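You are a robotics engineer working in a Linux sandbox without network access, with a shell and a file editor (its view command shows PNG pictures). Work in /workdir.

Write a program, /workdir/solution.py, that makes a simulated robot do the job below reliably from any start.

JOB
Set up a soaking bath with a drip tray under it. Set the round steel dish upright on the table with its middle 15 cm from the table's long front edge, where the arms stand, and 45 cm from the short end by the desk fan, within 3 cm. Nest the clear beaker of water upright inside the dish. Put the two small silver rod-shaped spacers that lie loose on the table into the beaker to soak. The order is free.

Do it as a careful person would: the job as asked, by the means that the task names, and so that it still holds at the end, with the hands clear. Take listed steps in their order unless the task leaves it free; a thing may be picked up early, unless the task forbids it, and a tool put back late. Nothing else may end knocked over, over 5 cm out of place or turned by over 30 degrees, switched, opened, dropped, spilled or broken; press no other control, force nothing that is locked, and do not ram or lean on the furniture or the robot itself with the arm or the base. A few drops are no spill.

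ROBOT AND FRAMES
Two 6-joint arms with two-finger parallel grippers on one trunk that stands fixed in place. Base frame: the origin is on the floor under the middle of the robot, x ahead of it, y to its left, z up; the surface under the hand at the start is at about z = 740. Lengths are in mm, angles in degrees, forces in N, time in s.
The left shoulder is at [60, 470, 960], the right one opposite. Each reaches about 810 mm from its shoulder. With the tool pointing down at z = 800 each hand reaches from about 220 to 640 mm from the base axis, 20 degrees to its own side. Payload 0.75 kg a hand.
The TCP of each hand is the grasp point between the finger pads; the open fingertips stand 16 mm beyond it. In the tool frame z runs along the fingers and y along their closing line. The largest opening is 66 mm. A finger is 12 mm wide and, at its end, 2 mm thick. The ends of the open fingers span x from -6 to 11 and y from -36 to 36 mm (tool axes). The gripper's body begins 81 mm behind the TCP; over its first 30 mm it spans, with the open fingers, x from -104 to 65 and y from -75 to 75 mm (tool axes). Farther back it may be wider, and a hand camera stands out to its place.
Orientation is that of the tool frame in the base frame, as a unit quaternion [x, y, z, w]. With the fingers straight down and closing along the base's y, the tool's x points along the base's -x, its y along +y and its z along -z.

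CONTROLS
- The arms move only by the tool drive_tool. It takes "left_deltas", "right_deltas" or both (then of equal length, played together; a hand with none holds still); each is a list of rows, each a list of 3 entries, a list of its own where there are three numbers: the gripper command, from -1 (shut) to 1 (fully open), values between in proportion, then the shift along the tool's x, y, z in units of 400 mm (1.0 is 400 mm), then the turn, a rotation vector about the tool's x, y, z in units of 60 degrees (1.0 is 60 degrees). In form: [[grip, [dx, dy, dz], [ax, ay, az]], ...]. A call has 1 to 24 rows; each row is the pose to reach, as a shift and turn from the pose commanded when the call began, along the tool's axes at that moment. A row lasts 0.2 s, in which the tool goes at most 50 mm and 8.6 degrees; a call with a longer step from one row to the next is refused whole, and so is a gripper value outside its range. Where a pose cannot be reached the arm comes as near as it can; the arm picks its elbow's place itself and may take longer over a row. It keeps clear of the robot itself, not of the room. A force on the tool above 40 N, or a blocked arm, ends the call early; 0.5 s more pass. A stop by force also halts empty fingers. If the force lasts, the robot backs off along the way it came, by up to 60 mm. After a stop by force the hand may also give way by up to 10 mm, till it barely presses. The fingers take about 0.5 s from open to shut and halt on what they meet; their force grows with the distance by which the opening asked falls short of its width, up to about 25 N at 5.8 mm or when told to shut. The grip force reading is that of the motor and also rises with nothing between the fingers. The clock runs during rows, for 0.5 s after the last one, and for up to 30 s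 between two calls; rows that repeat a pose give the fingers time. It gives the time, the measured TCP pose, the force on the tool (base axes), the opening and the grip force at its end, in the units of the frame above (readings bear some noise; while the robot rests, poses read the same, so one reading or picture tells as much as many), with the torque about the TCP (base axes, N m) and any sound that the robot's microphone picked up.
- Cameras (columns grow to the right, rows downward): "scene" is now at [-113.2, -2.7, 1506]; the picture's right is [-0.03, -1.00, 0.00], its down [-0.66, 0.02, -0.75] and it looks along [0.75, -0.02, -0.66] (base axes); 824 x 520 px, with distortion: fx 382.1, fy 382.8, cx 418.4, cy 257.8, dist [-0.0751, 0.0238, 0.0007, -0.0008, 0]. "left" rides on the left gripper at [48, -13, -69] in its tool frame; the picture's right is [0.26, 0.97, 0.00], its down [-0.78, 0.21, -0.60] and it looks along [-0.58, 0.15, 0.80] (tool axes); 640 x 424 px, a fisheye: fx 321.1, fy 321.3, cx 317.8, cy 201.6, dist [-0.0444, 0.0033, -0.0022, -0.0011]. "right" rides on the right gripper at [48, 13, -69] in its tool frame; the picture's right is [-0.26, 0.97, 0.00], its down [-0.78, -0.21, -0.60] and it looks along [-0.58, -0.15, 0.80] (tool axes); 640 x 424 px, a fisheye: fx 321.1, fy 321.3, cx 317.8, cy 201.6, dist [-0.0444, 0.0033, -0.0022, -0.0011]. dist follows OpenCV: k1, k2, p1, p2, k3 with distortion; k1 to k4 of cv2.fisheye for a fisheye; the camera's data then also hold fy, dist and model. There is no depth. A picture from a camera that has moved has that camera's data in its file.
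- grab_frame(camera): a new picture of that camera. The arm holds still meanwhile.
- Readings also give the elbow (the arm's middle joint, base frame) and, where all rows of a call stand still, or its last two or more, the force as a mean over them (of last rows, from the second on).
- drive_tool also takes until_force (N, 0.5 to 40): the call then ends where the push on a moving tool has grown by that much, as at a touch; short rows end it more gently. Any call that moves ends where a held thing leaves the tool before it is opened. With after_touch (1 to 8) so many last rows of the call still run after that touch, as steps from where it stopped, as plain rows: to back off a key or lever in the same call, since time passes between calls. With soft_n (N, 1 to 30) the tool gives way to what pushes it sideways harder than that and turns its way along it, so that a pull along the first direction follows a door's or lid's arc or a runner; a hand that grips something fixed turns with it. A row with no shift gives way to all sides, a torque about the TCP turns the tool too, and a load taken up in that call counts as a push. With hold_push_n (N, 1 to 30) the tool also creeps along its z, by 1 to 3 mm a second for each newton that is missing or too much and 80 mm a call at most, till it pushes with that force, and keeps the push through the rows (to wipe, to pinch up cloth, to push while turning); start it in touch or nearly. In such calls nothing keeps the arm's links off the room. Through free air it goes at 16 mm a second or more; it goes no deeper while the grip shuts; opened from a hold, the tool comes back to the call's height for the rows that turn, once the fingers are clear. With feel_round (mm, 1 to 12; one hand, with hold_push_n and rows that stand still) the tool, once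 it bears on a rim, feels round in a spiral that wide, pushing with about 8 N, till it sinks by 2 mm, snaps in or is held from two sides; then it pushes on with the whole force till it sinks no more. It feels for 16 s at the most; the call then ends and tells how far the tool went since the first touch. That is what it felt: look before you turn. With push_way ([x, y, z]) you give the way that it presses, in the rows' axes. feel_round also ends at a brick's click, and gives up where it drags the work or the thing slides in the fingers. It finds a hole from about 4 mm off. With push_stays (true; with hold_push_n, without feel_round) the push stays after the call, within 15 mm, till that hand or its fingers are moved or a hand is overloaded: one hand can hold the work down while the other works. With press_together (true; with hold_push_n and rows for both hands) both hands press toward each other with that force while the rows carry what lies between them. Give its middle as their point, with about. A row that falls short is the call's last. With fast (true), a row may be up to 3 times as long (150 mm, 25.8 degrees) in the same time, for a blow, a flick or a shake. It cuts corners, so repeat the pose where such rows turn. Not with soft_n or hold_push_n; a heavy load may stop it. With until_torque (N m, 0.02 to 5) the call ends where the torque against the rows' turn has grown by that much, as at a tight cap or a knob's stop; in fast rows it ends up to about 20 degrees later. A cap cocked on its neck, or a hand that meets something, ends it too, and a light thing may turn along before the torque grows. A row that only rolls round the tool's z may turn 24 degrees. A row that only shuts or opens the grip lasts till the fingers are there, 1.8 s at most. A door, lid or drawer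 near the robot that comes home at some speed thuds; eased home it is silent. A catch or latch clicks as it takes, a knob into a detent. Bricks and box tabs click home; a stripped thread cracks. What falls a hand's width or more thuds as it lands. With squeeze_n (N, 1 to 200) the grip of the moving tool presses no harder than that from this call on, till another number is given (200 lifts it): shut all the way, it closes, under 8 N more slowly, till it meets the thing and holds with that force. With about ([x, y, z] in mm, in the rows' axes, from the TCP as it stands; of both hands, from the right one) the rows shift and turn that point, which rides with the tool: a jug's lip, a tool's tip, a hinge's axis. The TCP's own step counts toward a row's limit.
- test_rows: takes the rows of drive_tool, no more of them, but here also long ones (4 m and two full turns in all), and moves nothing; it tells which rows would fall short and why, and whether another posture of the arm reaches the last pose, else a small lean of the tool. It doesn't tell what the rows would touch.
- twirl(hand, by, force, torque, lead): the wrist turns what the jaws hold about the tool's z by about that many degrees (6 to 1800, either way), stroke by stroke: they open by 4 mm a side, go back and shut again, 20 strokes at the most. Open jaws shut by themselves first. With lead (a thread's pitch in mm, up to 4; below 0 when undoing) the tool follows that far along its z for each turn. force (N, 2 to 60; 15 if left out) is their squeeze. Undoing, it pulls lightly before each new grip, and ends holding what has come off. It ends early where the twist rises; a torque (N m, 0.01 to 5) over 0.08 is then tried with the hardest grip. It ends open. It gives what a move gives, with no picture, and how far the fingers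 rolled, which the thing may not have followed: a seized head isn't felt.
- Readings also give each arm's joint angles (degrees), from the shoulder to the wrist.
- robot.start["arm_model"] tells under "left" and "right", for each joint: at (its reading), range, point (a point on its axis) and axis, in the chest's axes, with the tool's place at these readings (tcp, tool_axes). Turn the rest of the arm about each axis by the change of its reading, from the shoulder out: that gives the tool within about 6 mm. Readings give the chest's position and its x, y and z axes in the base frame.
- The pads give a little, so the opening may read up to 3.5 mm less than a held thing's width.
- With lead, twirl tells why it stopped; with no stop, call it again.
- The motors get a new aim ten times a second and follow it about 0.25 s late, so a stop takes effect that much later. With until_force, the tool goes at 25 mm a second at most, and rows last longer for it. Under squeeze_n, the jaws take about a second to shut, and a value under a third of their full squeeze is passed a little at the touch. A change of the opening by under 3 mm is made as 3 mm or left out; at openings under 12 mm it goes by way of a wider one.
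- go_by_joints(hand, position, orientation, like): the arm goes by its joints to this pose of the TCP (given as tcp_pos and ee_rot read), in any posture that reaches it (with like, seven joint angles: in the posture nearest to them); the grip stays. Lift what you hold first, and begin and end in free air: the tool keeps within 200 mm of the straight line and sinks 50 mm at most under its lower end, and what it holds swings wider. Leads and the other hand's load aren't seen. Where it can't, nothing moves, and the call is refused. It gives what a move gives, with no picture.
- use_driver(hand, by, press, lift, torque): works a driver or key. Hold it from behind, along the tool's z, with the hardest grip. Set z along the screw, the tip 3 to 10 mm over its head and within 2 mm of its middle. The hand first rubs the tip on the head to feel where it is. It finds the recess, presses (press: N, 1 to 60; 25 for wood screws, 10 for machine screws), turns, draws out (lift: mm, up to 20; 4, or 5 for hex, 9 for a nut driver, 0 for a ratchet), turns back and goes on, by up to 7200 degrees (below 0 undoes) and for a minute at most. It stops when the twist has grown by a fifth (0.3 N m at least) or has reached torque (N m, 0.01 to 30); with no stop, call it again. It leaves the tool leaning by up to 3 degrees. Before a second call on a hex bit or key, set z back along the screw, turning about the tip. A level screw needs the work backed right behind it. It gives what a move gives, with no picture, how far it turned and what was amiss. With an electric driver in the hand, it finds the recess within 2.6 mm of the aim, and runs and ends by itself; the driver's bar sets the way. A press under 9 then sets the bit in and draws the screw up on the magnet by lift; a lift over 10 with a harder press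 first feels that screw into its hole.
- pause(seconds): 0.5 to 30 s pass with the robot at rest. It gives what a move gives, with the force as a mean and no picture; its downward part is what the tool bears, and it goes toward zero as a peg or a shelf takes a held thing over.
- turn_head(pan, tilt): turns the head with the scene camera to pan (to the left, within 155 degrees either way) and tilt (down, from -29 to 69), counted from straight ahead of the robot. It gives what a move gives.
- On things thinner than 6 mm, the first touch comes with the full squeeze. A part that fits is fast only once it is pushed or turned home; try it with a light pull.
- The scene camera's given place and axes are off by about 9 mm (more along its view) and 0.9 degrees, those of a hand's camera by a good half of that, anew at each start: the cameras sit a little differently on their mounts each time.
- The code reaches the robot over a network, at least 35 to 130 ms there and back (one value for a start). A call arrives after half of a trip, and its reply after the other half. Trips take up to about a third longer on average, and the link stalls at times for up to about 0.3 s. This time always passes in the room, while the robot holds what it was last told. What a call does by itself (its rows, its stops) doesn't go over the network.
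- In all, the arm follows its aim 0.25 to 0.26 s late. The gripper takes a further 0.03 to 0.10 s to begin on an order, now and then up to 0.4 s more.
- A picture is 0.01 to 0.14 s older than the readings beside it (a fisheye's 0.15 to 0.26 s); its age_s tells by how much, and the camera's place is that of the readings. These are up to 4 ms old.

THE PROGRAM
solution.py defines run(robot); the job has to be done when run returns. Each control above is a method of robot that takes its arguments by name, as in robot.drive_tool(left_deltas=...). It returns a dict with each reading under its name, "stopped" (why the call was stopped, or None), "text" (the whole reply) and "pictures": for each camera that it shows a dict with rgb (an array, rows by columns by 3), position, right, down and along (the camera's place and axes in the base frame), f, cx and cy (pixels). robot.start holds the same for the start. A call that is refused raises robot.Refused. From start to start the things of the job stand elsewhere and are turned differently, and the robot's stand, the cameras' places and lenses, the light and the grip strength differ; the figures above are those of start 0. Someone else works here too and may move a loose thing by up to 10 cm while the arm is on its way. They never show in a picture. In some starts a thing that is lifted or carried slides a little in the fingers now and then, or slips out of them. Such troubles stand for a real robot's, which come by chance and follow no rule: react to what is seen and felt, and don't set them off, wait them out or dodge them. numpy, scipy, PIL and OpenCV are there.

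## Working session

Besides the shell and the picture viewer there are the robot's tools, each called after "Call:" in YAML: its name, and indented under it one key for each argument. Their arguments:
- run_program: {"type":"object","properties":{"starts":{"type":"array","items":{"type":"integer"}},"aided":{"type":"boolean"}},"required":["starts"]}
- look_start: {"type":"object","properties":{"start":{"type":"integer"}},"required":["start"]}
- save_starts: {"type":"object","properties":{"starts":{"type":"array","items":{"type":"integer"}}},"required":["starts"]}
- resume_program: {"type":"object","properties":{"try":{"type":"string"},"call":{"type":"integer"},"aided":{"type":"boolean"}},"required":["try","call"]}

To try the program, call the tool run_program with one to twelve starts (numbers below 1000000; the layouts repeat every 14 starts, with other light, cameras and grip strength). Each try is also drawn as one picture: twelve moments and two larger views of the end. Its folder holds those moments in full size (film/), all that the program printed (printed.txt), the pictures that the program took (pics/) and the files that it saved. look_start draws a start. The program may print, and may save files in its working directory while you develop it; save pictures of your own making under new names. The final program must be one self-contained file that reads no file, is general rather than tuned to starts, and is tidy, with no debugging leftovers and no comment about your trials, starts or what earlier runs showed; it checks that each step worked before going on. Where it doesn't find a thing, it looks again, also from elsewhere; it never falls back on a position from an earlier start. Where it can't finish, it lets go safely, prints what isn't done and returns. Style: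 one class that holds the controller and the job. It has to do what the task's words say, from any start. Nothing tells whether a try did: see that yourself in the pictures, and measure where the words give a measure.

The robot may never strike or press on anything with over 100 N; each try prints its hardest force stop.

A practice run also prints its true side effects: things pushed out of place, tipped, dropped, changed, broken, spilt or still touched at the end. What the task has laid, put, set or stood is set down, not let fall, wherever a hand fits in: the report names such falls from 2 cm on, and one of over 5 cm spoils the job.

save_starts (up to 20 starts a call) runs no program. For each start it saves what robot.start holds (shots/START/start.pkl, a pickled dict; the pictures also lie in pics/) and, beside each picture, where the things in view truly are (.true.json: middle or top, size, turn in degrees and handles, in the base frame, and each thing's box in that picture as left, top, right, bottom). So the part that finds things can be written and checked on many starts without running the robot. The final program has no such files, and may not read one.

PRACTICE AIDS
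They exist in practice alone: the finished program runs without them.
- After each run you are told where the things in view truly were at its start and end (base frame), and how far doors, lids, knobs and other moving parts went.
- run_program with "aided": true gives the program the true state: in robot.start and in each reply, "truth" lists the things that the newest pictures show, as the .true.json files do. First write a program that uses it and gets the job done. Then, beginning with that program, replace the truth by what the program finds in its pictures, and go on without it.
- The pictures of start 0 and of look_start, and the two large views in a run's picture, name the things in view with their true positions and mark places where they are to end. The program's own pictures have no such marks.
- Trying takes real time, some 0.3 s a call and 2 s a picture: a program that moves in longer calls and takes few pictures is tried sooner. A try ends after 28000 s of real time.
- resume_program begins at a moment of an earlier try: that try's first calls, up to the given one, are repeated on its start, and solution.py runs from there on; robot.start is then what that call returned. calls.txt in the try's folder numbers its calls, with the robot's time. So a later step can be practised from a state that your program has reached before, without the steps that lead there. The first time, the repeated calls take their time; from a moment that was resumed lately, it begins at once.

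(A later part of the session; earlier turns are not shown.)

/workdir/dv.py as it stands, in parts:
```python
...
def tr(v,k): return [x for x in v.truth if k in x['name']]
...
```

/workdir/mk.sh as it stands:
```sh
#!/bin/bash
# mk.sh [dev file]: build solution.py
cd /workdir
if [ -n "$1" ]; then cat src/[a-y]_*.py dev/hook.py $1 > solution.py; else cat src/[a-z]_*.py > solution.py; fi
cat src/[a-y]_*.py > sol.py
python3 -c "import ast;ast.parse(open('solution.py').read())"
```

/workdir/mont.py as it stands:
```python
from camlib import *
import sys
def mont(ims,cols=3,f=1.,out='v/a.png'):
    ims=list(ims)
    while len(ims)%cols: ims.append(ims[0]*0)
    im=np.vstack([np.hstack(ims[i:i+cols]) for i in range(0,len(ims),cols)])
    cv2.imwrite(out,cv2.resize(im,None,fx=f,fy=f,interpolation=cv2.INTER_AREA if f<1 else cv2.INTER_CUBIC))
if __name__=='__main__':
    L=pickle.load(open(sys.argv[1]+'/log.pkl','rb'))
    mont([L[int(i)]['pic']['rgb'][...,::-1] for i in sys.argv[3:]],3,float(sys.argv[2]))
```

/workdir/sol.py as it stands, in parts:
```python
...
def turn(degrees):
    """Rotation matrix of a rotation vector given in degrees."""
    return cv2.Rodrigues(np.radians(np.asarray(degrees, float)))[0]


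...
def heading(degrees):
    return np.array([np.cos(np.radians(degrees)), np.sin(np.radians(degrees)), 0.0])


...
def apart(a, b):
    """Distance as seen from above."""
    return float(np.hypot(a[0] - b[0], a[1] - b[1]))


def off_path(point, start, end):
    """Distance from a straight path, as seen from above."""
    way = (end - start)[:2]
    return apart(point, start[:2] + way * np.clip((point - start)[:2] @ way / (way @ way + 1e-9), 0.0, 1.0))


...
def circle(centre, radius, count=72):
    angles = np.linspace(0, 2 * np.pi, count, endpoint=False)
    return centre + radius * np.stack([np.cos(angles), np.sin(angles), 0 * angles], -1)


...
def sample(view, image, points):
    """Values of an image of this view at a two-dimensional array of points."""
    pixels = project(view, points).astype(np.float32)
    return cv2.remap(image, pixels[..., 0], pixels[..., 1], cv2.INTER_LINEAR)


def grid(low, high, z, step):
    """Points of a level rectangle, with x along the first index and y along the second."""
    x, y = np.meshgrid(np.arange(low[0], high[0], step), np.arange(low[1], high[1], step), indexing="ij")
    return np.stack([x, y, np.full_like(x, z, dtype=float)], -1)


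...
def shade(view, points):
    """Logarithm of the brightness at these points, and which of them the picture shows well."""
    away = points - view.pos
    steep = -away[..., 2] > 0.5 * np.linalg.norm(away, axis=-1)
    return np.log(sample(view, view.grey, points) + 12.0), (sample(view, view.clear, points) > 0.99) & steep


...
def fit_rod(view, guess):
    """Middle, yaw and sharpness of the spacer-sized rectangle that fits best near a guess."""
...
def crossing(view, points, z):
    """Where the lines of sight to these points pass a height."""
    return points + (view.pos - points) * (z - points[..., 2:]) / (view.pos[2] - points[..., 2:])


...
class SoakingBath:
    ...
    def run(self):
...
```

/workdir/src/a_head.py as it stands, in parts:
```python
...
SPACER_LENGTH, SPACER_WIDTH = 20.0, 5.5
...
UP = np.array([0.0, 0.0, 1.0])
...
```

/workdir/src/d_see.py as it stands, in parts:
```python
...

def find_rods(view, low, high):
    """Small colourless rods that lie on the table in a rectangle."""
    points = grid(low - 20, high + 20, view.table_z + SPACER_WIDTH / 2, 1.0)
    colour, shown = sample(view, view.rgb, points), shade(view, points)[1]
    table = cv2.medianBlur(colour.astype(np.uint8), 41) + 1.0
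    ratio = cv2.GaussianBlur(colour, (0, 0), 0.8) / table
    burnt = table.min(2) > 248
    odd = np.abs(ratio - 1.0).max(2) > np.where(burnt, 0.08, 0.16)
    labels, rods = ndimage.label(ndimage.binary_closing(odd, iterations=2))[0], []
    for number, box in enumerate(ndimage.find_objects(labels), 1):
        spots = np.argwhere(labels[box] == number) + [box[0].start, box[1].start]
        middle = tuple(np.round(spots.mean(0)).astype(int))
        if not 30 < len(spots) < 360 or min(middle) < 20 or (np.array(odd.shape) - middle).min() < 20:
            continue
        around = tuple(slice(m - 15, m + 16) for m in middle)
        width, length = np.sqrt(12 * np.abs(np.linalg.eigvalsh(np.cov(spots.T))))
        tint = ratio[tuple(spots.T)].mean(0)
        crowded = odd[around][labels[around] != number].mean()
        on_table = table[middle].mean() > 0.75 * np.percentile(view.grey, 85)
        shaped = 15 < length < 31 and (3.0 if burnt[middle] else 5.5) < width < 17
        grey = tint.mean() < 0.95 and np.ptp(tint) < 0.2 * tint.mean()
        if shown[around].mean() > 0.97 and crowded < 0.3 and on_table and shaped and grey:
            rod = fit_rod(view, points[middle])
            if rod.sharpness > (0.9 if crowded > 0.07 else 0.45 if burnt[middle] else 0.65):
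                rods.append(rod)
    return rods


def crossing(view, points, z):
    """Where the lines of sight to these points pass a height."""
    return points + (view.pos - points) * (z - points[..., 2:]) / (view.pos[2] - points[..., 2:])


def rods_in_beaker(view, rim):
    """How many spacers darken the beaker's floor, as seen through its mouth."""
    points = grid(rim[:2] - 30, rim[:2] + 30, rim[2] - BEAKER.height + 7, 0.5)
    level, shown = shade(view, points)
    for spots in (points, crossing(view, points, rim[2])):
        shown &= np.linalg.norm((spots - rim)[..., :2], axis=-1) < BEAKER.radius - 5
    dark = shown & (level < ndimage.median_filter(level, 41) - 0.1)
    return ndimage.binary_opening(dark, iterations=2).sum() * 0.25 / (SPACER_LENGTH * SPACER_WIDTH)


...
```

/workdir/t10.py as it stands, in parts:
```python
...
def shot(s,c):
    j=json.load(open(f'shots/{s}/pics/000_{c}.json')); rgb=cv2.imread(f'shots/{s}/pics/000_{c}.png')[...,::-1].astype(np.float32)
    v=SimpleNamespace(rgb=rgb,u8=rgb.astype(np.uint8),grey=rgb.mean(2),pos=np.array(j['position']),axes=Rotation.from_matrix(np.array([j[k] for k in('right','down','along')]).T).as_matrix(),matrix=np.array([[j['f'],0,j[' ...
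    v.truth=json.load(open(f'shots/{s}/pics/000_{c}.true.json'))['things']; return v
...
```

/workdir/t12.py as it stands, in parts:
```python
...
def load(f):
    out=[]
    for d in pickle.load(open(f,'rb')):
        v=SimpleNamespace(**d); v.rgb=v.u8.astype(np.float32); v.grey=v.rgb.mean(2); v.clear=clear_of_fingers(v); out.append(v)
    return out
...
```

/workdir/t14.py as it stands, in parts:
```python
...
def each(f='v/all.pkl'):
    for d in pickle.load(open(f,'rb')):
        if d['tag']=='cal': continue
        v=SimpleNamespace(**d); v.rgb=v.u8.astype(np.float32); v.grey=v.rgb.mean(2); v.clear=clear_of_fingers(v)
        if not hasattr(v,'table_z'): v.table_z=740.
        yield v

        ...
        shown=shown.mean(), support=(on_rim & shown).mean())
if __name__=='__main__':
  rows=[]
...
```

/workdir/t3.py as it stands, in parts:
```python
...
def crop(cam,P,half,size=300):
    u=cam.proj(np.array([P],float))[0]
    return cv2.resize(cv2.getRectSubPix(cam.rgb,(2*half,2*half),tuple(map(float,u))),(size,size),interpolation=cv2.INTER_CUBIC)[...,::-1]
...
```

View /workdir/v/a.png

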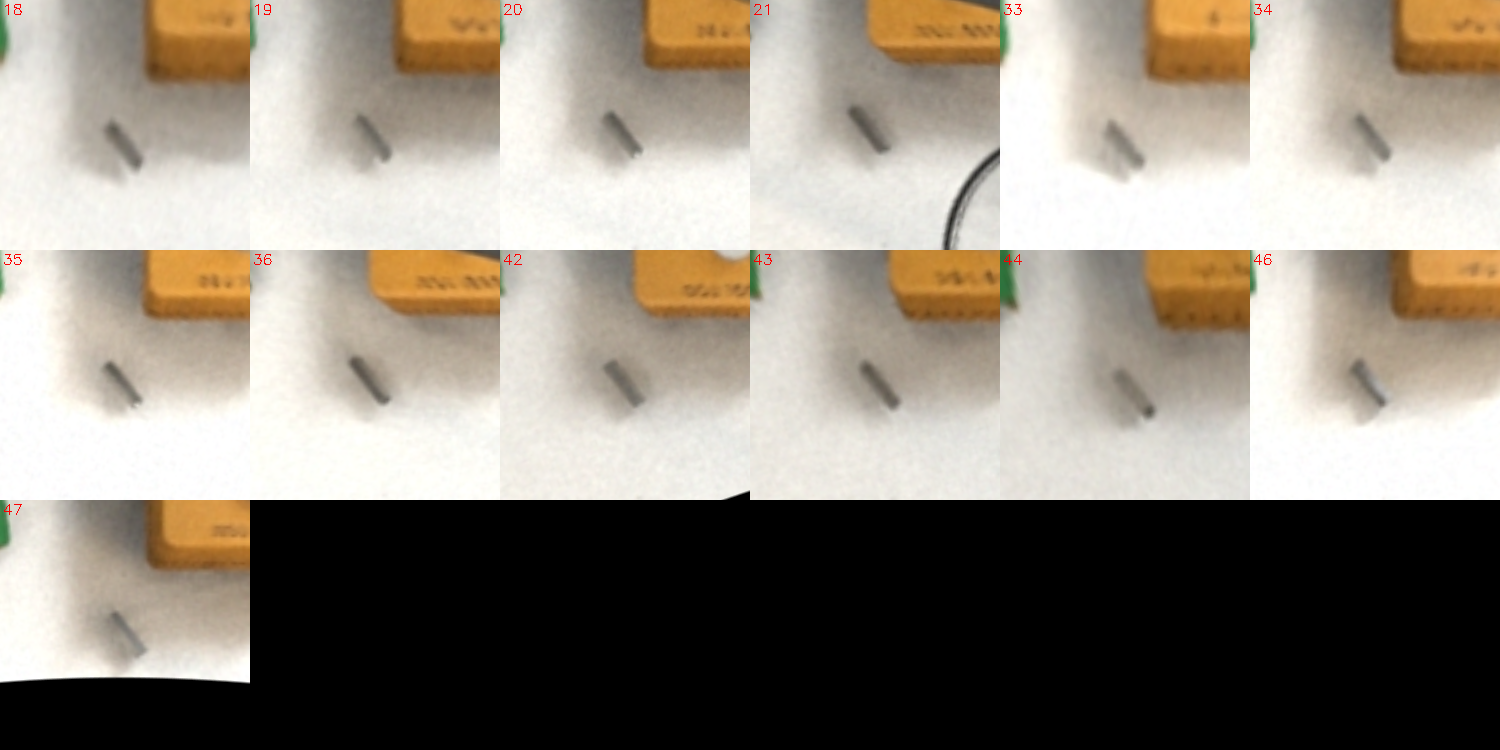

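```bash
cd /workdir && cat > t19.py <<'E'
from dv import *
from t14 import each
# rectified patches of the whole strip for each right-hand view
S=[]
for v in each():
    if v.cam!='right' or v.tag in('confirm',): continue
    st=tr(v,'strip')
    S.append({k:x for k,x in vars(v).items() if k not in('rgb','grey','clear')})
pickle.dump(S,open('v/right.pkl','wb')); print(len(S))
E
python3 t19.py
cat > t20.py <<'E'
from dv import *
from t14 import each
import sys,time
FRONT={0:300,3:300,5:300,1:250,6:250,7:250,9:250,2:200,10:200,12:200,13:200,4:200,8:250,11:300}
END={4:470,11:470,8:370}
def evaluate(fn,f='v/right.pkl',show=True):
    hit=tot=0; miss=[]; fp=[]; per={}; T=[]
    for v in each(f):
        k=int(v.run.split('start')[1])%14; c=np.array([FRONT[k],END.get(k,420.)])
        lo,hi=c-[0,1050],c+[340,-10]
        rods=fn(v,lo,hi)
        sp=[np.array(x['centre']) for x in tr(v,'spacer')]
        bk=[np.array(x['centre']) for x in tr(v,'beaker')]
        def hid(p): return any(off_path(b,p,crossing(v,p,835.))<42 for b in bk)
        for p in sp:
            if p[2]>745 or hid(p) or not shade(v,grid(p[:2]-17,p[:2]+17,743,2.))[1].all(): continue
            near=[r for r in rods if apart(r.centre,p)<17]; ok=bool(near); tot+=1; hit+=ok
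            per.setdefault((v.run[5:],tuple(p[:2])),[]).append(ok)
            if not ok: miss.append((v,p))
            else: T.append(near[0].sharpness)
        for r in rods:
            if not any(apart(r.centre,p)<17 for p in sp) and not hid(r.centre): fp.append((v,r.centre,r.sharpness))
    print('recall',hit,tot,'fp',len(fp),'true sharp',np.round(np.percentile(T,[0,5,50]),2).tolist(),'worst',sorted([(sum(x),len(x),k[0]) for k,x in per.items() if sum(x)<.7*len(x)])[:10])
    if show:
        ims=[]
        for lab,L in(('M',miss[::max(1,len(miss)//20+1)]),('F',fp[:30])):
            for m in L:
                v,p=m[:2]; im=sample(v,v.u8,grid(p[:2]-40,p[:2]+41,743,.5)[:160,:160])[::-1,::-1,::-1].copy()
                cv2.putText(im,f'{lab} {v.run[7:]} {v.i} '+(f'{m[2]:.2f}' if lab=='F' else ''),(2,12),0,.4,(0,0,255),1); ims.append(im)
        if ims: mont(ims,10,1)
if __name__=='__main__':
    t=time.time(); evaluate(find_rods); print(time.time()-t)
E
python3 t20.py
```

```text
294
recall 152 171 fp 1 true sharp [0.65, 0.8, 1.07] worst [(1, 15, '010_start11')]
67.45777940750122
```

View /workdir/v/a.png

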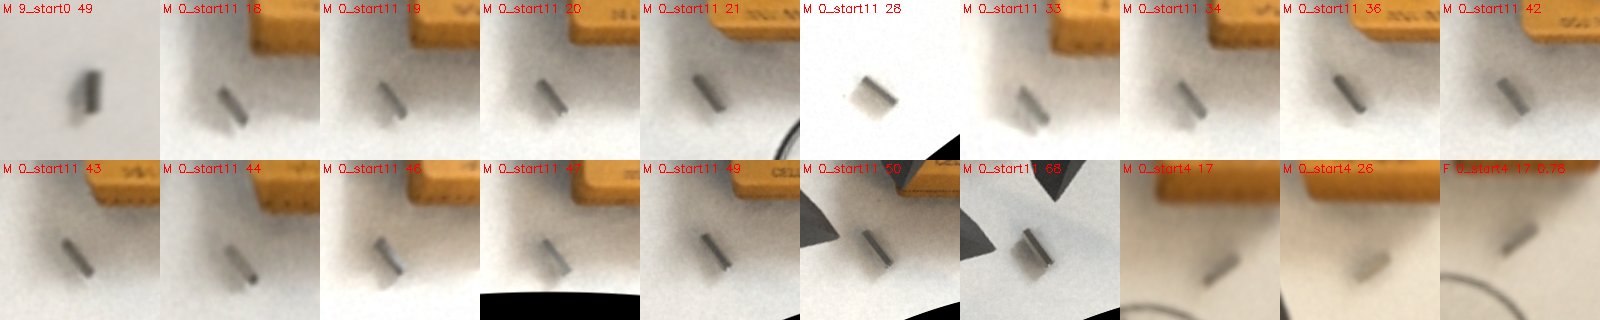

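```bash
cd /workdir && cat > t21.py <<'E'
from t20 import *
def bar_contrast(level):
    """How much a spacer-sized bar at each spot of a picture in millimetres differs from all four of its sides."""
    x, y = np.mgrid[-16:17, -16:17]
    best = 0.0
    for yaw in range(0, 180, 15):
        along, across = x * heading(yaw)[0] + y * heading(yaw)[1], y * heading(yaw)[0] - x * heading(yaw)[1]
        means = []
        for a, b, length, width in ((0, 0, 8, 2), (0, 6.5, 7, 1.5), (0, -6.5, 7, 1.5), (14, 0, 1.5, 2.5), (-14, 0, 1.5, 2.5)):
            patch = np.clip(length + 0.5 - np.abs(along - a), 0, 1) * np.clip(width + 0.5 - np.abs(across - b), 0, 1)
            means.append(cv2.filter2D(level, -1, patch / patch.sum()))
        best = np.maximum(best, np.maximum(np.min(means[1:], 0) - means[0], means[0] - np.max(means[1:], 0)))
    return best
LOG=[]
def find2(view, low, high):
    points = grid(low - 20, high + 20, view.table_z + SPACER_WIDTH / 2, 1.0)
    level, shown = shade(view, points)
    colour = np.log(sample(view, view.rgb, points) + 12.0)
    table = np.log(np.percentile(view.rgb[view.clear > 0.5], 75, axis=0) + 12.0)
    contrast = bar_contrast(level) * ndimage.minimum_filter(shown, 25, mode="constant")
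    ring = np.round(circle(np.zeros(3), 16.0, 36)[:, :2]).astype(int)
    rods = []
    for spot in np.argwhere((contrast == ndimage.maximum_filter(contrast, 15)) & (contrast > 0.05)):
        if min(spot)<20 or (np.array(level.shape)-spot).min()<=20: continue
        around = colour[tuple((spot + ring).T)] - table
        core = colour[spot[0]-1:spot[0]+2,spot[1]-1:spot[1]+2].mean((0,1)) - table
        plain = (np.ptp(around, axis=1) < 0.25) & (around.mean(1) > -0.7)
        if plain.mean()<0.5: continue
        rod = fit_rod(view, points[tuple(spot)])
        rod.f=(contrast[tuple(spot)],plain.mean(),np.ptp(core),core.mean(),np.median(around),rod.sharpness,np.abs(np.diff(around.mean(1))).sum(),apart(rod.centre,points[tuple(spot)]))
        rods.append(rod)
    sp=[np.array(x['centre']) for x in tr(view,'spacer')]; bk=[np.array(x['centre']) for x in tr(view,'beaker')]
    for r in rods:
        if any(off_path(b,r.centre,crossing(view,r.centre,835.))<42 for b in bk): continue
        im=sample(view,view.u8,grid(r.centre[:2]-30,r.centre[:2]+31,743,.5)[:120,:120])[::-1,::-1,::-1].copy()
        LOG.append((any(apart(r.centre,p)<20 for p in sp),r.f,view.run[7:],view.i,r.centre,im))
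    return rods
if __name__=='__main__':
    t=time.time(); evaluate(find2,show=False); print(time.time()-t); pickle.dump(LOG,open('v/cand.pkl','wb'))
E
python3 t21.py
cat > t22.py <<'E'
from dv import *
np.set_printoptions(precision=2,suppress=True)
L=pickle.load(open('v/cand.pkl','rb'))
T=np.array([l[1] for l in L if l[0]]);F=np.array([l[1] for l in L if not l[0]])
print('contrast plain chroma core around sharp rough shift')
print(len(T),len(F)); print(np.percentile(T,[0,3,10,50,90,97,100],axis=0)); print(np.percentile(F,[0,3,10,50,90,97,100],axis=0))
E
python3 t22.py
```

```text
Still running in the background as job /tmp/bash_jobs.1000/4aa07385944e (pid 3108).
```

```bash
cd /workdir; J=/tmp/bash_jobs.1000/4aa07385944e; ls $J; cat $J/rc 2>/dev/null; cat $J/stdout $J/stderr | tail -30; ps aux | grep t2[12].py | head; free -m
```

```text
pid
rc
stderr
stdout
waiter
1
bash: line 112:  3111 Killed                     python3 t21.py
Traceback (most recent call last):
  File "/workdir/t22.py", line 3, in <module>
    L=pickle.load(open('v/cand.pkl','rb'))
                  ~~~~^^^^^^^^^^^^^^^^^^^
FileNotFoundError: [Errno 2] No such file or directory: 'v/cand.pkl'
               total        used        free      shared  buff/cache   available
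Mem:            3984         317        3680          13         207        3666
Swap:              0           0           0
```

```bash
cd /workdir && python3 - <<'E'
s=open('t21.py').read()
s=s.replace("""        rod = fit_rod(view, points[tuple(spot)])
""","""        rod = SimpleNamespace(centre=points[tuple(spot)],sharpness=0.)
""")
s=s[:s.index("if __name__")]+"""if __name__=='__main__':
    t=time.time()
    for v in each('v/right.pkl'):
        k=int(v.run.split('start')[1])%14; c=np.array([FRONT[k],END.get(k,420.)])
        find2(v,c-[0,1050],c+[340,-10])
    print(time.time()-t); pickle.dump(LOG,open('v/cand.pkl','wb'))
"""
s=s.replace("view.i,r.centre,im)","view.i,r.centre.copy(),im)")
open('t21.py','w').write(s)
E
timeout 560 python3 t21.py && python3 t22.py
```

```text
242.43044519424438
contrast plain chroma core around sharp rough shift
204 3988
[[ 0.06  0.89  0.   -1.02 -0.36  0.    0.18  0.  ]
 [ 0.1   0.97  0.02 -0.9  -0.29  0.    0.29  0.  ]
 [ 0.19  1.    0.04 -0.82 -0.13  0.    0.4   0.  ]
 [ 0.35  1.    0.07 -0.63 -0.04  0.    0.63  0.  ]
 [ 0.48  1.    0.12 -0.46 -0.    0.    1.06  0.  ]
 [ 0.54  1.    0.15 -0.29  0.    0.    1.66  0.  ]
 [ 0.6   1.    0.18 -0.03  0.02  0.    3.88  0.  ]]
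[[ 0.05  0.5   0.   -1.98 -0.84  0.    0.23  0.  ]
 [ 0.05  0.5   0.01 -1.42 -0.62  0.    0.53  0.  ]
 [ 0.06  0.53  0.02 -1.17 -0.53  0.    1.47  0.  ]
 [ 0.19  0.72  0.11 -0.78 -0.24  0.    2.74  0.  ]
 [ 0.51  0.97  0.77 -0.17 -0.    0.    4.68  0.  ]
 [ 0.61  1.    1.08 -0.03  0.03  0.    5.83  0.  ]
 [ 0.81  1.    1.26  0.25  0.12  0.   11.68  0.  ]]
```

```bash
cd /workdir && cat > t22.py <<'E'
from dv import *
np.set_printoptions(precision=2,suppress=True)
L=pickle.load(open('v/cand.pkl','rb'))
def ok(f): return f[0]>0.09 and f[1]>0.88 and f[2]<0.22 and f[6]<2.2
K=[l for l in L if ok(l[1])]
T=[l for l in K if l[0]];F=[l for l in K if not l[0]]
print(len(T),len(F))
F.sort(key=lambda l:-l[1][0])
lost=[l for l in L if l[0] and not ok(l[1])]
ims=[]
for lab,S in(('F',F[::max(1,len(F)//56+1)]),('L',lost[:14])):
  for l in S:
    im=l[5].copy(); f=l[1]; cv2.putText(im,f'{lab}{f[0]:.2f} {f[1]:.2f} {f[6]:.1f}',(1,10),0,.38,(0,0,255),1); cv2.putText(im,f'{l[2][2:]} {l[3]} {f[3]:.1f}',(1,116),0,.38,(255,0,0),1); ims.append(im)
mont(ims,14,1.05)
E
python3 t22.py
```

```text
198 179
```

View /workdir/v/a.png

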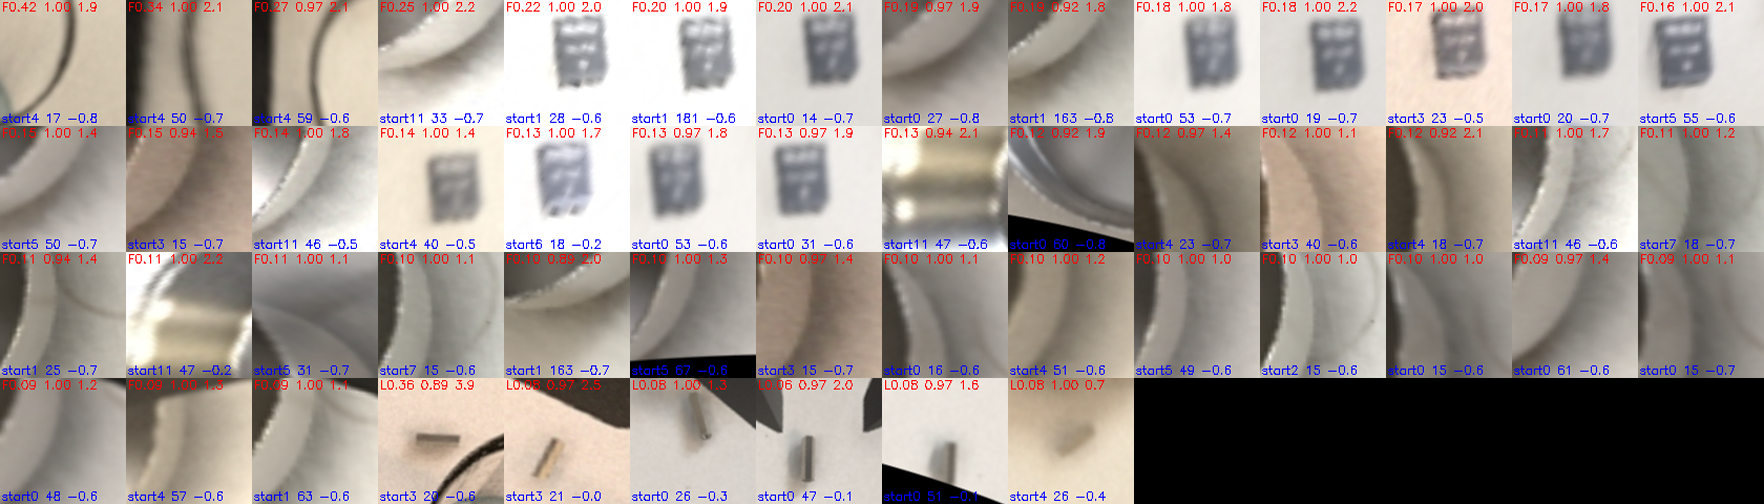

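```bash
cd /workdir && python3 - <<'E'
p='src/d_see.py'; s=open(p).read()
a=s.index('def find_rods'); b=s.index('def crossing')
new='''def bar_contrast(level):
    """How much a spacer-sized bar at each spot of a picture in millimetres differs from all four of its sides."""
    spots, best = grid((-16, -16), (17, 17), 0.0, 1.0), 0.0
    patches = [((0, 0), (8.5, 2.5)), ((0, 6.5), (7.5, 2)), ((0, -6.5), (7.5, 2)), ((14, 0), (2, 3)), ((-14, 0), (2, 3))]
    for yaw in range(0, 180, 15):
        turned = (spots @ turn(UP * yaw))[..., :2]
        kernels = [np.clip(half - np.abs(turned - middle), 0.0, 1.0).prod(2) for middle, half in patches]
        bar, *sides = (cv2.filter2D(level, -1, kernel / kernel.sum()) for kernel in kernels)
        best = np.maximum(best, np.maximum(np.min(sides, 0) - bar, bar - np.max(sides, 0)))
    return best


def find_rods(view, low, high):
    """Small colourless rods that lie on the table, clear of other things, in a rectangle."""
    low, high = np.clip([low, high], view.pos[:2] - 320, view.pos[:2] + 320)
    points = grid(low - 20, high + 21, view.table_z + SPACER_WIDTH / 2, 1.0)
    level, shown = shade(view, points)
    table = np.percentile(view.rgb[view.clear > 0.5], 75, axis=0)
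    colour = np.log((cv2.blur(sample(view, view.rgb, points), (3, 3)) + 12.0) / (table + 12.0))
    contrast = bar_contrast(level) * ndimage.minimum_filter(shown, 25)
    peaks = (contrast == ndimage.maximum_filter(contrast, 15)) & (contrast > 0.04)
    ring, rods = np.round(circle(np.zeros(3), 16.0, 36)[:, :2]).astype(int), []
    for spot in np.argwhere(peaks[20:-20, 20:-20]) + 20:
        around = colour[tuple((spot + ring).T)]
        plain = (np.ptp(around, axis=1) < 0.25) & (around.mean(1) > -0.7)
        unrest = np.abs(np.diff(around.mean(1))).sum()
        spot = tuple(spot)
        if plain.mean() > 0.9 and np.ptp(colour[spot]) < 0.22 and contrast[spot] > 0.04 + 0.15 * unrest:
            rod = fit_rod(view, points[spot])
            if rod.sharpness > (0.45 if table.min() > 248 and unrest < 0.3 else 0.9 if unrest > 1.4 else 0.65):
                rods.append(rod)
    return rods


'''
s=s[:a]+new+s[b:]
s=s.replace('''    """How many spacers darken the beaker's floor, as seen through its mouth."""''','''    """How many spacers' worth of the beaker's floor is darker or brighter than the rest, seen through its mouth."""''')
s=s.replace('''    dark = shown & (level < ndimage.median_filter(level, 41) - 0.1)
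    return ndimage.binary_opening(dark, iterations=2)''','''    odd = shown & (np.abs(level - ndimage.median_filter(level, 41)) > 0.1)
    return ndimage.binary_opening(odd, iterations=2)''')
open(p,'w').write(s)
s=open('t20.py').read()
s=s.replace("if not ok: miss.append((v,p))","if not ok: miss.append((crop(v,p,'M'),))").replace("fp.append((v,r.centre,r.sharpness))","fp.append((crop(v,r.centre,'F%.2f'%r.sharpness),))")
s=s.replace("apart(r.centre,p)<17","apart(r.centre,p)<tol").replace("show=True):","show=True,tol=22):")
a=s.index("        ims=[]"); b=s.index("        if ims")
s=s[:a]+"        ims=[m[0] for m in miss[:30]+fp[:30]]\n"+s[b:]
s=s.replace("def evaluate","""def crop(v,p,lab):
    im=sample(v,v.u8,grid(p[:2]-40,p[:2]+41,743,.5)[:160,:160])[::-1,::-1,::-1].copy()
    cv2.putText(im,f'{lab} {v.run[7:]} {v.i}',(2,12),0,.4,(0,0,255),1); return im
def evaluate""")
open('t20.py','w').write(s)
E
./mk.sh dev/full.py; cat t10.py | head -30; timeout 500 python3 t20.py
```

```text
from dv import *
import json,os
def shot(s,c):
    j=json.load(open(f'shots/{s}/pics/000_{c}.json')); rgb=cv2.imread(f'shots/{s}/pics/000_{c}.png')[...,::-1].astype(np.float32)
    v=SimpleNamespace(rgb=rgb,u8=rgb.astype(np.uint8),grey=rgb.mean(2),pos=np.array(j['position']),axes=Rotation.from_matrix(np.array([j[k] for k in('right','down','along')]).T).as_matrix(),matrix=np.array([[j['f'],0,j['cx']],[0,j['fy'],j['cy']],[0,0,1.]]),dist=np.array(j['dist'],float),fisheye=j['model']=='fisheye',clear=np.ones(rgb.shape[:2],np.float32),table_z=740)
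    v.truth=json.load(open(f'shots/{s}/pics/000_{c}.true.json'))['things']; return v
if __name__=='__main__':
    L=[]
    for s in sorted(int(x) for x in os.listdir('shots')):
        for c in('left','right'):
            v=shot(s,c); L.append(((v.grey[20:130,200:440]>250).mean(),np.median(v.grey[20:130,200:440]),s,c,v))
    L.sort(key=lambda x:(-x[0],-x[1])); print([(round(a,2),int(b),s,c[0]) for a,b,s,c,_ in L[:14]],[(int(b),s,c[0]) for a,b,s,c,_ in L[-4:]])
    mont([x[-1].u8[...,::-1] for x in L[:6]],3,.8)
recall 165 171 fp 128 true sharp [0.74, 0.81, 1.07] worst []
212.80324125289917
```

View /workdir/v/a.png

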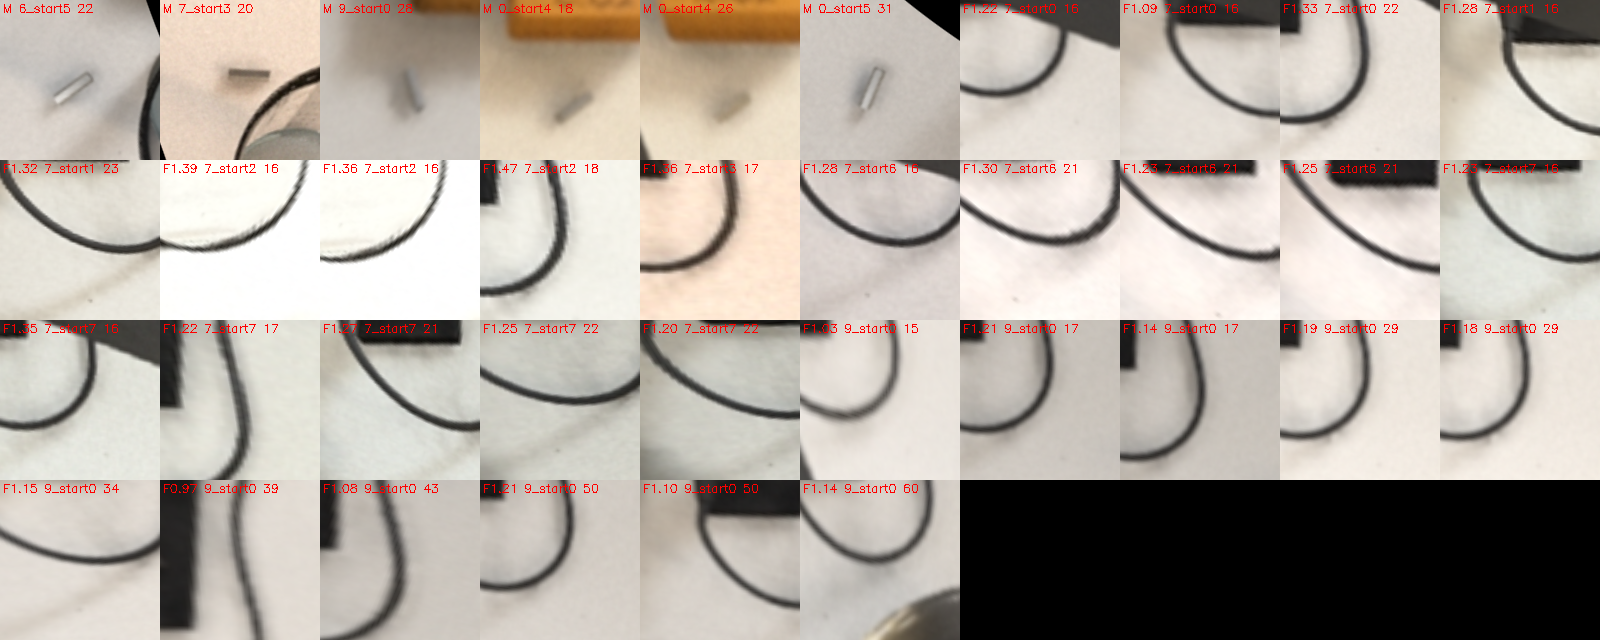

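```bash
cd /workdir && python3 - <<'E'
p='src/d_see.py'; s=open(p).read()
a=s.index('    ring, rods = np.round'); b=s.index('def crossing')
new='''    ring, rods = np.round(circle(np.zeros(3), 16.0, 100)[:, :2]).astype(int), []
    for spot in np.argwhere(peaks[20:-20, 20:-20]) + 20:
        around, spot = tuple((spot + ring).T), tuple(spot)
        plain = (np.ptp(colour[around], axis=1) < 0.25) & (colour[around].mean(1) > -0.7)
        unrest = np.abs(np.diff(colour[around][::3].mean(1))).sum()
        crossed = ndimage.black_tophat(level[around], 11, mode="wrap").max() > 0.1 + 0.4 * contrast[spot]
        if plain.mean() > 0.9 and not crossed and np.ptp(colour[spot]) < 0.22 and contrast[spot] > 0.04 + 0.15 * unrest:
            rod = fit_rod(view, points[spot])
            if rod.sharpness > (0.45 if table.min() > 248 and unrest < 0.3 else 0.9 if unrest > 1.4 else 0.65):
                rods.append(rod)
    return rods


'''
s=s[:a]+new+s[b:]; open(p,'w').write(s)
E
./mk.sh dev/full.py
cat > t23.py <<'E'
from t10 import *
from t20 import FRONT,END
ims=[];hit=tot=nf=0
for s in range(40):
    for c in('right','left'):
        v=shot(s,c); v.run=f'runs/00_s{s}'; v.i=c[0]
        rows,cols=np.indices(v.grey.shape); v.clear=((np.hypot(cols-318,rows-202)<305)&(cv2.erode((cv2.blur(v.grey,(41,41))>60).astype(np.uint8),np.ones((9,9)))>0)).astype(np.float32)
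        k=s%14; cc=np.array([FRONT[k],END.get(k,420.)])
        rods=find_rods(v,cc-[0,1050],cc+[340,-10])
        sp=[np.array(x['centre']) for x in tr(v,'spacer')]
        used=set()
        for p in sp:
            near=[i for i,r in enumerate(rods) if apart(r.centre,p)<45]
            tot+=1; hit+=bool(near); used|=set(near[:2])
            if not near: ims.append(('M',v,p))
        ims+=[('F%.2f'%r.sharpness,v,r.centre) for i,r in enumerate(rods) if i not in used]
        ims=[x if not isinstance(x,tuple) else cv2.putText(sample(x[1],x[1].u8,grid(x[2][:2]-60,x[2][:2]+61,743,.75)[:160,:160])[::-1,::-1,::-1].copy(),f'{x[0]} {s}{c[0]}',(2,12),0,.4,(0,0,255),1) for x in ims]
print(hit,tot,len(ims)); mont(ims[:50],10,1,'v/b.png')
E
(timeout 500 python3 t20.py &  timeout 500 python3 t23.py; wait)
```

```text
91 142 62
recall 164 171 fp 0 true sharp [0.74, 0.81, 1.07] worst [(4, 6, '010_start5')]
223.21318411827087
```

View /workdir/v/a.png

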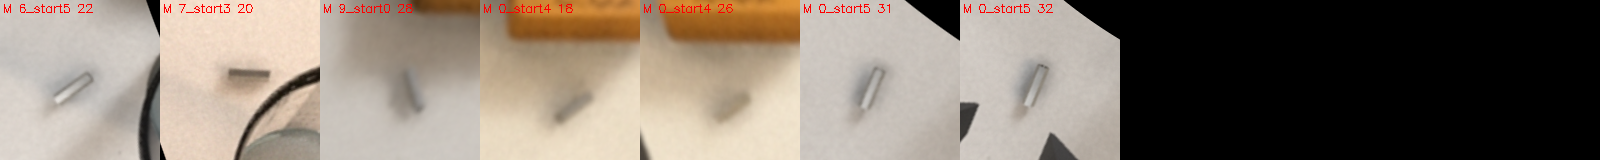

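View /workdir/v/b.png

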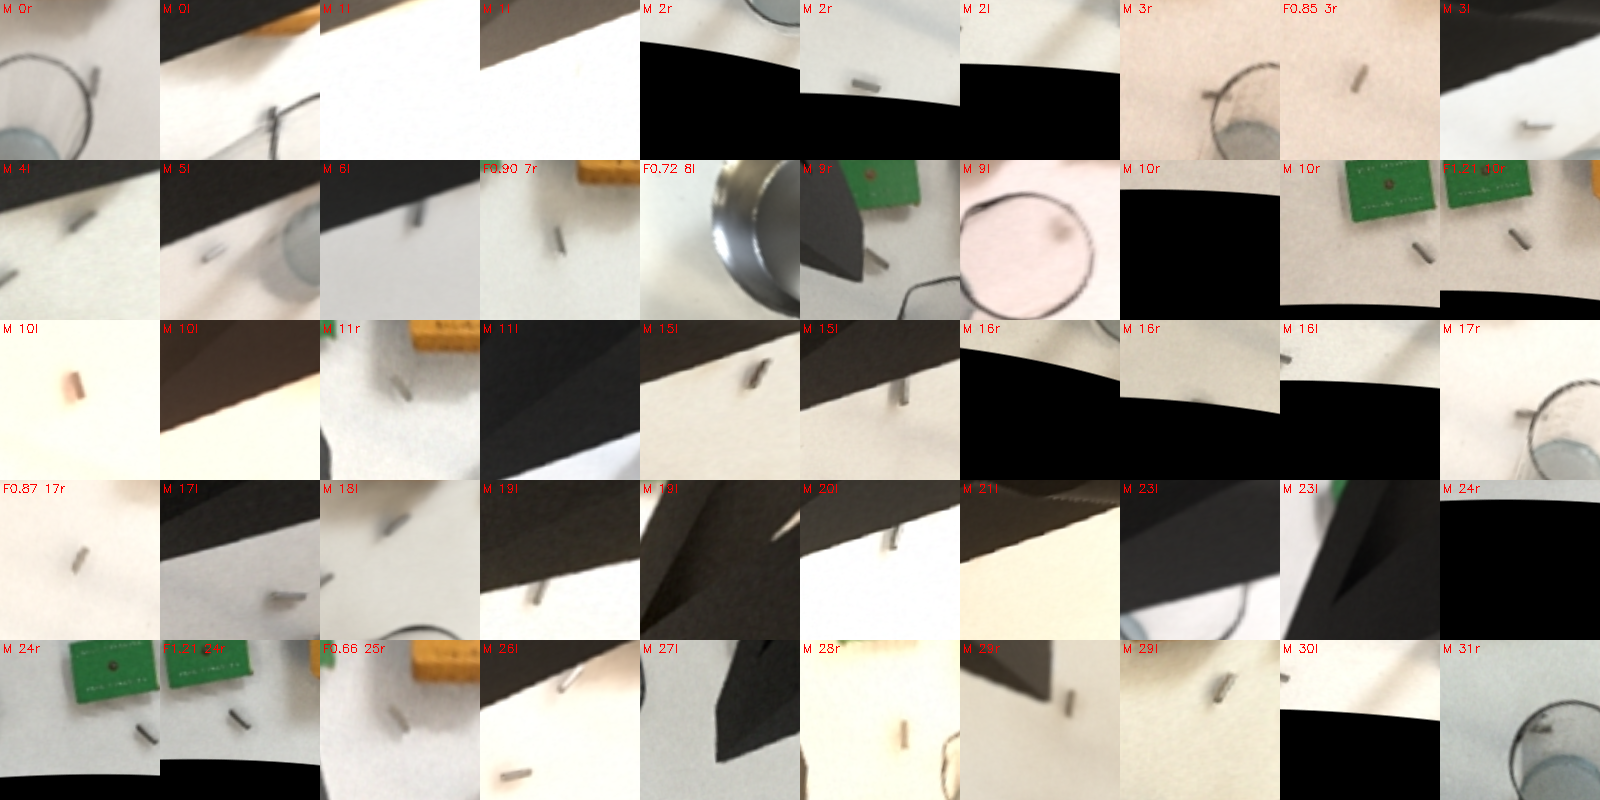

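```bash
cd /workdir && awk '$1>=108 && $1<=119.5' runs/010_start5/log.txt | cut -c1-150 | sed 's/  */ /g'; echo; awk '$1>=129 && $1<=137' runs/010_start4/log.txt | cut -c1-150| sed 's/  */ /g'; echo;  awk '$1>=102 && $1<=110' runs/010_start4/log.txt | cut -c1-150| sed 's/  */ /g'
```

```text
108.0 r move [ 505.3 -171.9 805.3] err [1.2 0.2 1.2] [-0. -0.4 0.2] gap 23.5 F [4.2, 0.6, 4.8] 
108.0 >> spacer_near
108.0 look right 28 spacer_near
108.0 = [ 504.5 -168.2 744.3] -52.0 1.16 [([424.0, -248.0, 743.0], -22.0), ([508.0, -168.0, 743.0], -53.0)]
109.8 r move [ 506.2 -170.7 771.6] err [-1. 2.3 1.2] [ 0.2 0.1 -0. ] gap 23.5 F [2.2, 0.0, 4.6] 
110.9 r move [ 506.2 -170.7 771.6] err [-0.6 -0.3 -0.9] [-0.3 0. 0.1] gap 23.5 F [-2.0, -1.7, 4.1] 
112.1 r move [ 506.2 -170.7 761.6] err [-0.4 1.4 1.6] [ 0.2 -0.1 -0.2] gap 23.5 F [-1.4, -0.9, 4.3] 
113.3 r move [ 506.2 -170.7 757.6] err [0.5 1.5 2.4] [ 0.1 -0. -0.2] gap 23.5 F [-11.5, -6.9, 5.1] 
114.6 r move [ 506.2 -170.7 753.6] err [0.8 0.8 4.4] [-0.1 -0.2 -0.2] gap 23.5 F [-8.9, -4.9, 8.2] 
116.0 r move [ 506.2 -170.7 749.6] err [1.3 1.1 8.3] [ 0.2 -0.1 -0.3] gap 24.6 F [-5.3, -2.7, 15.0] 
116.0 >> grip
116.8 gap 66.1 11.8
116.8 TRUE [('dish', [449.0, 69.0, 761.0], 167.0, 0), ('beaker', [491.0, -396.0, 787.0], 174.0, 0), ('spacer', [424.0, -248.0, 743.0], -22.0, 0), (
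118.6 r move [ 507.5 -169.6 807.9] err [ 0. -1.4 -2.3] [-0.2 0. -0.1] gap 4.8 F [-0.5, -0.3, -9.5] 
118.6 >> soak_spacer

130.3 r move [ 404.5 -143.8 770.1] err [-0.5 -1.4 -0.7] [-0.4 -0. 0.2] gap 24.0 F [-1.5, -0.8, 4.6] 
131.5 r move [ 404.5 -143.8 760.1] err [0.6 1.3 0.1] [0.1 0.1 0.2] gap 24.0 F [-10.6, -9.3, 6.1] 
132.7 r move [ 404.5 -143.8 756.1] err [0.8 0.3 1. ] [-0.1 -0.2 0.3] gap 24.2 F [5.2, 3.3, 10.4] 
133.8 r move [ 404.5 -143.8 752.1] err [1.1 0.5 5. ] [ 0.1 -0.2 0.3] gap 24.8 F [0.6, -0.8, 14.9] 
133.8 >> grip
134.7 gap 66.0 4.4
134.7 TRUE [('dish', [351.0, 171.0, 761.0], -96.0, 0), ('beaker', [294.0, -243.0, 787.0], -90.0, 0), ('spacer', [290.0, -249.0, 747.0], 130.0, 60),
136.5 r move [ 405.6 -143.3 807.1] err [ 0.1 -2.3 -2.5] [-0.4 0.2 0.4] gap 4.4 F [2.4, 2.8, -7.4] 
136.5 >> soak_spacer

103.2 r move [ 448.6 -198.1 770.1] err [-0.2 0.1 0. ] [ 0.2 0. -0.3] gap 24.2 F [-11.8, -7.6, 6.0] 
104.3 r move [ 448.6 -198.1 760.1] err [-0. 1. 0.7] [0.3 0.1 0.2] gap 24.2 F [-8.4, -5.7, 5.7] 
105.5 r move [ 448.6 -198.1 756.1] err [-0. 1. 0.7] [0.2 0. 0. ] gap 24.2 F [-5.0, -5.4, 6.2] 
106.7 r move [ 448.6 -198.1 752.1] err [0.3 1.1 4.7] [ 0.1 -0.1 0. ] gap 24.8 F [-3.3, -3.4, 12.9] 
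106.7 >> grip
108.0 gap 66.0 4.9
108.0 TRUE [('dish', [351.0, 171.0, 761.0], -96.0, 0), ('beaker', [294.0, -243.0, 787.0], -91.0, 0), ('spacer', [449.0, -196.0, 743.0], 130.0, 1), 
109.8 r move [ 448.9 -197. 806.8] err [-1.2 -1.2 -7. ] [-0. 0.5 0.1] gap 4.9 F [2.3, 1.3, -9.5] 
109.8 >> soak_spacer
```

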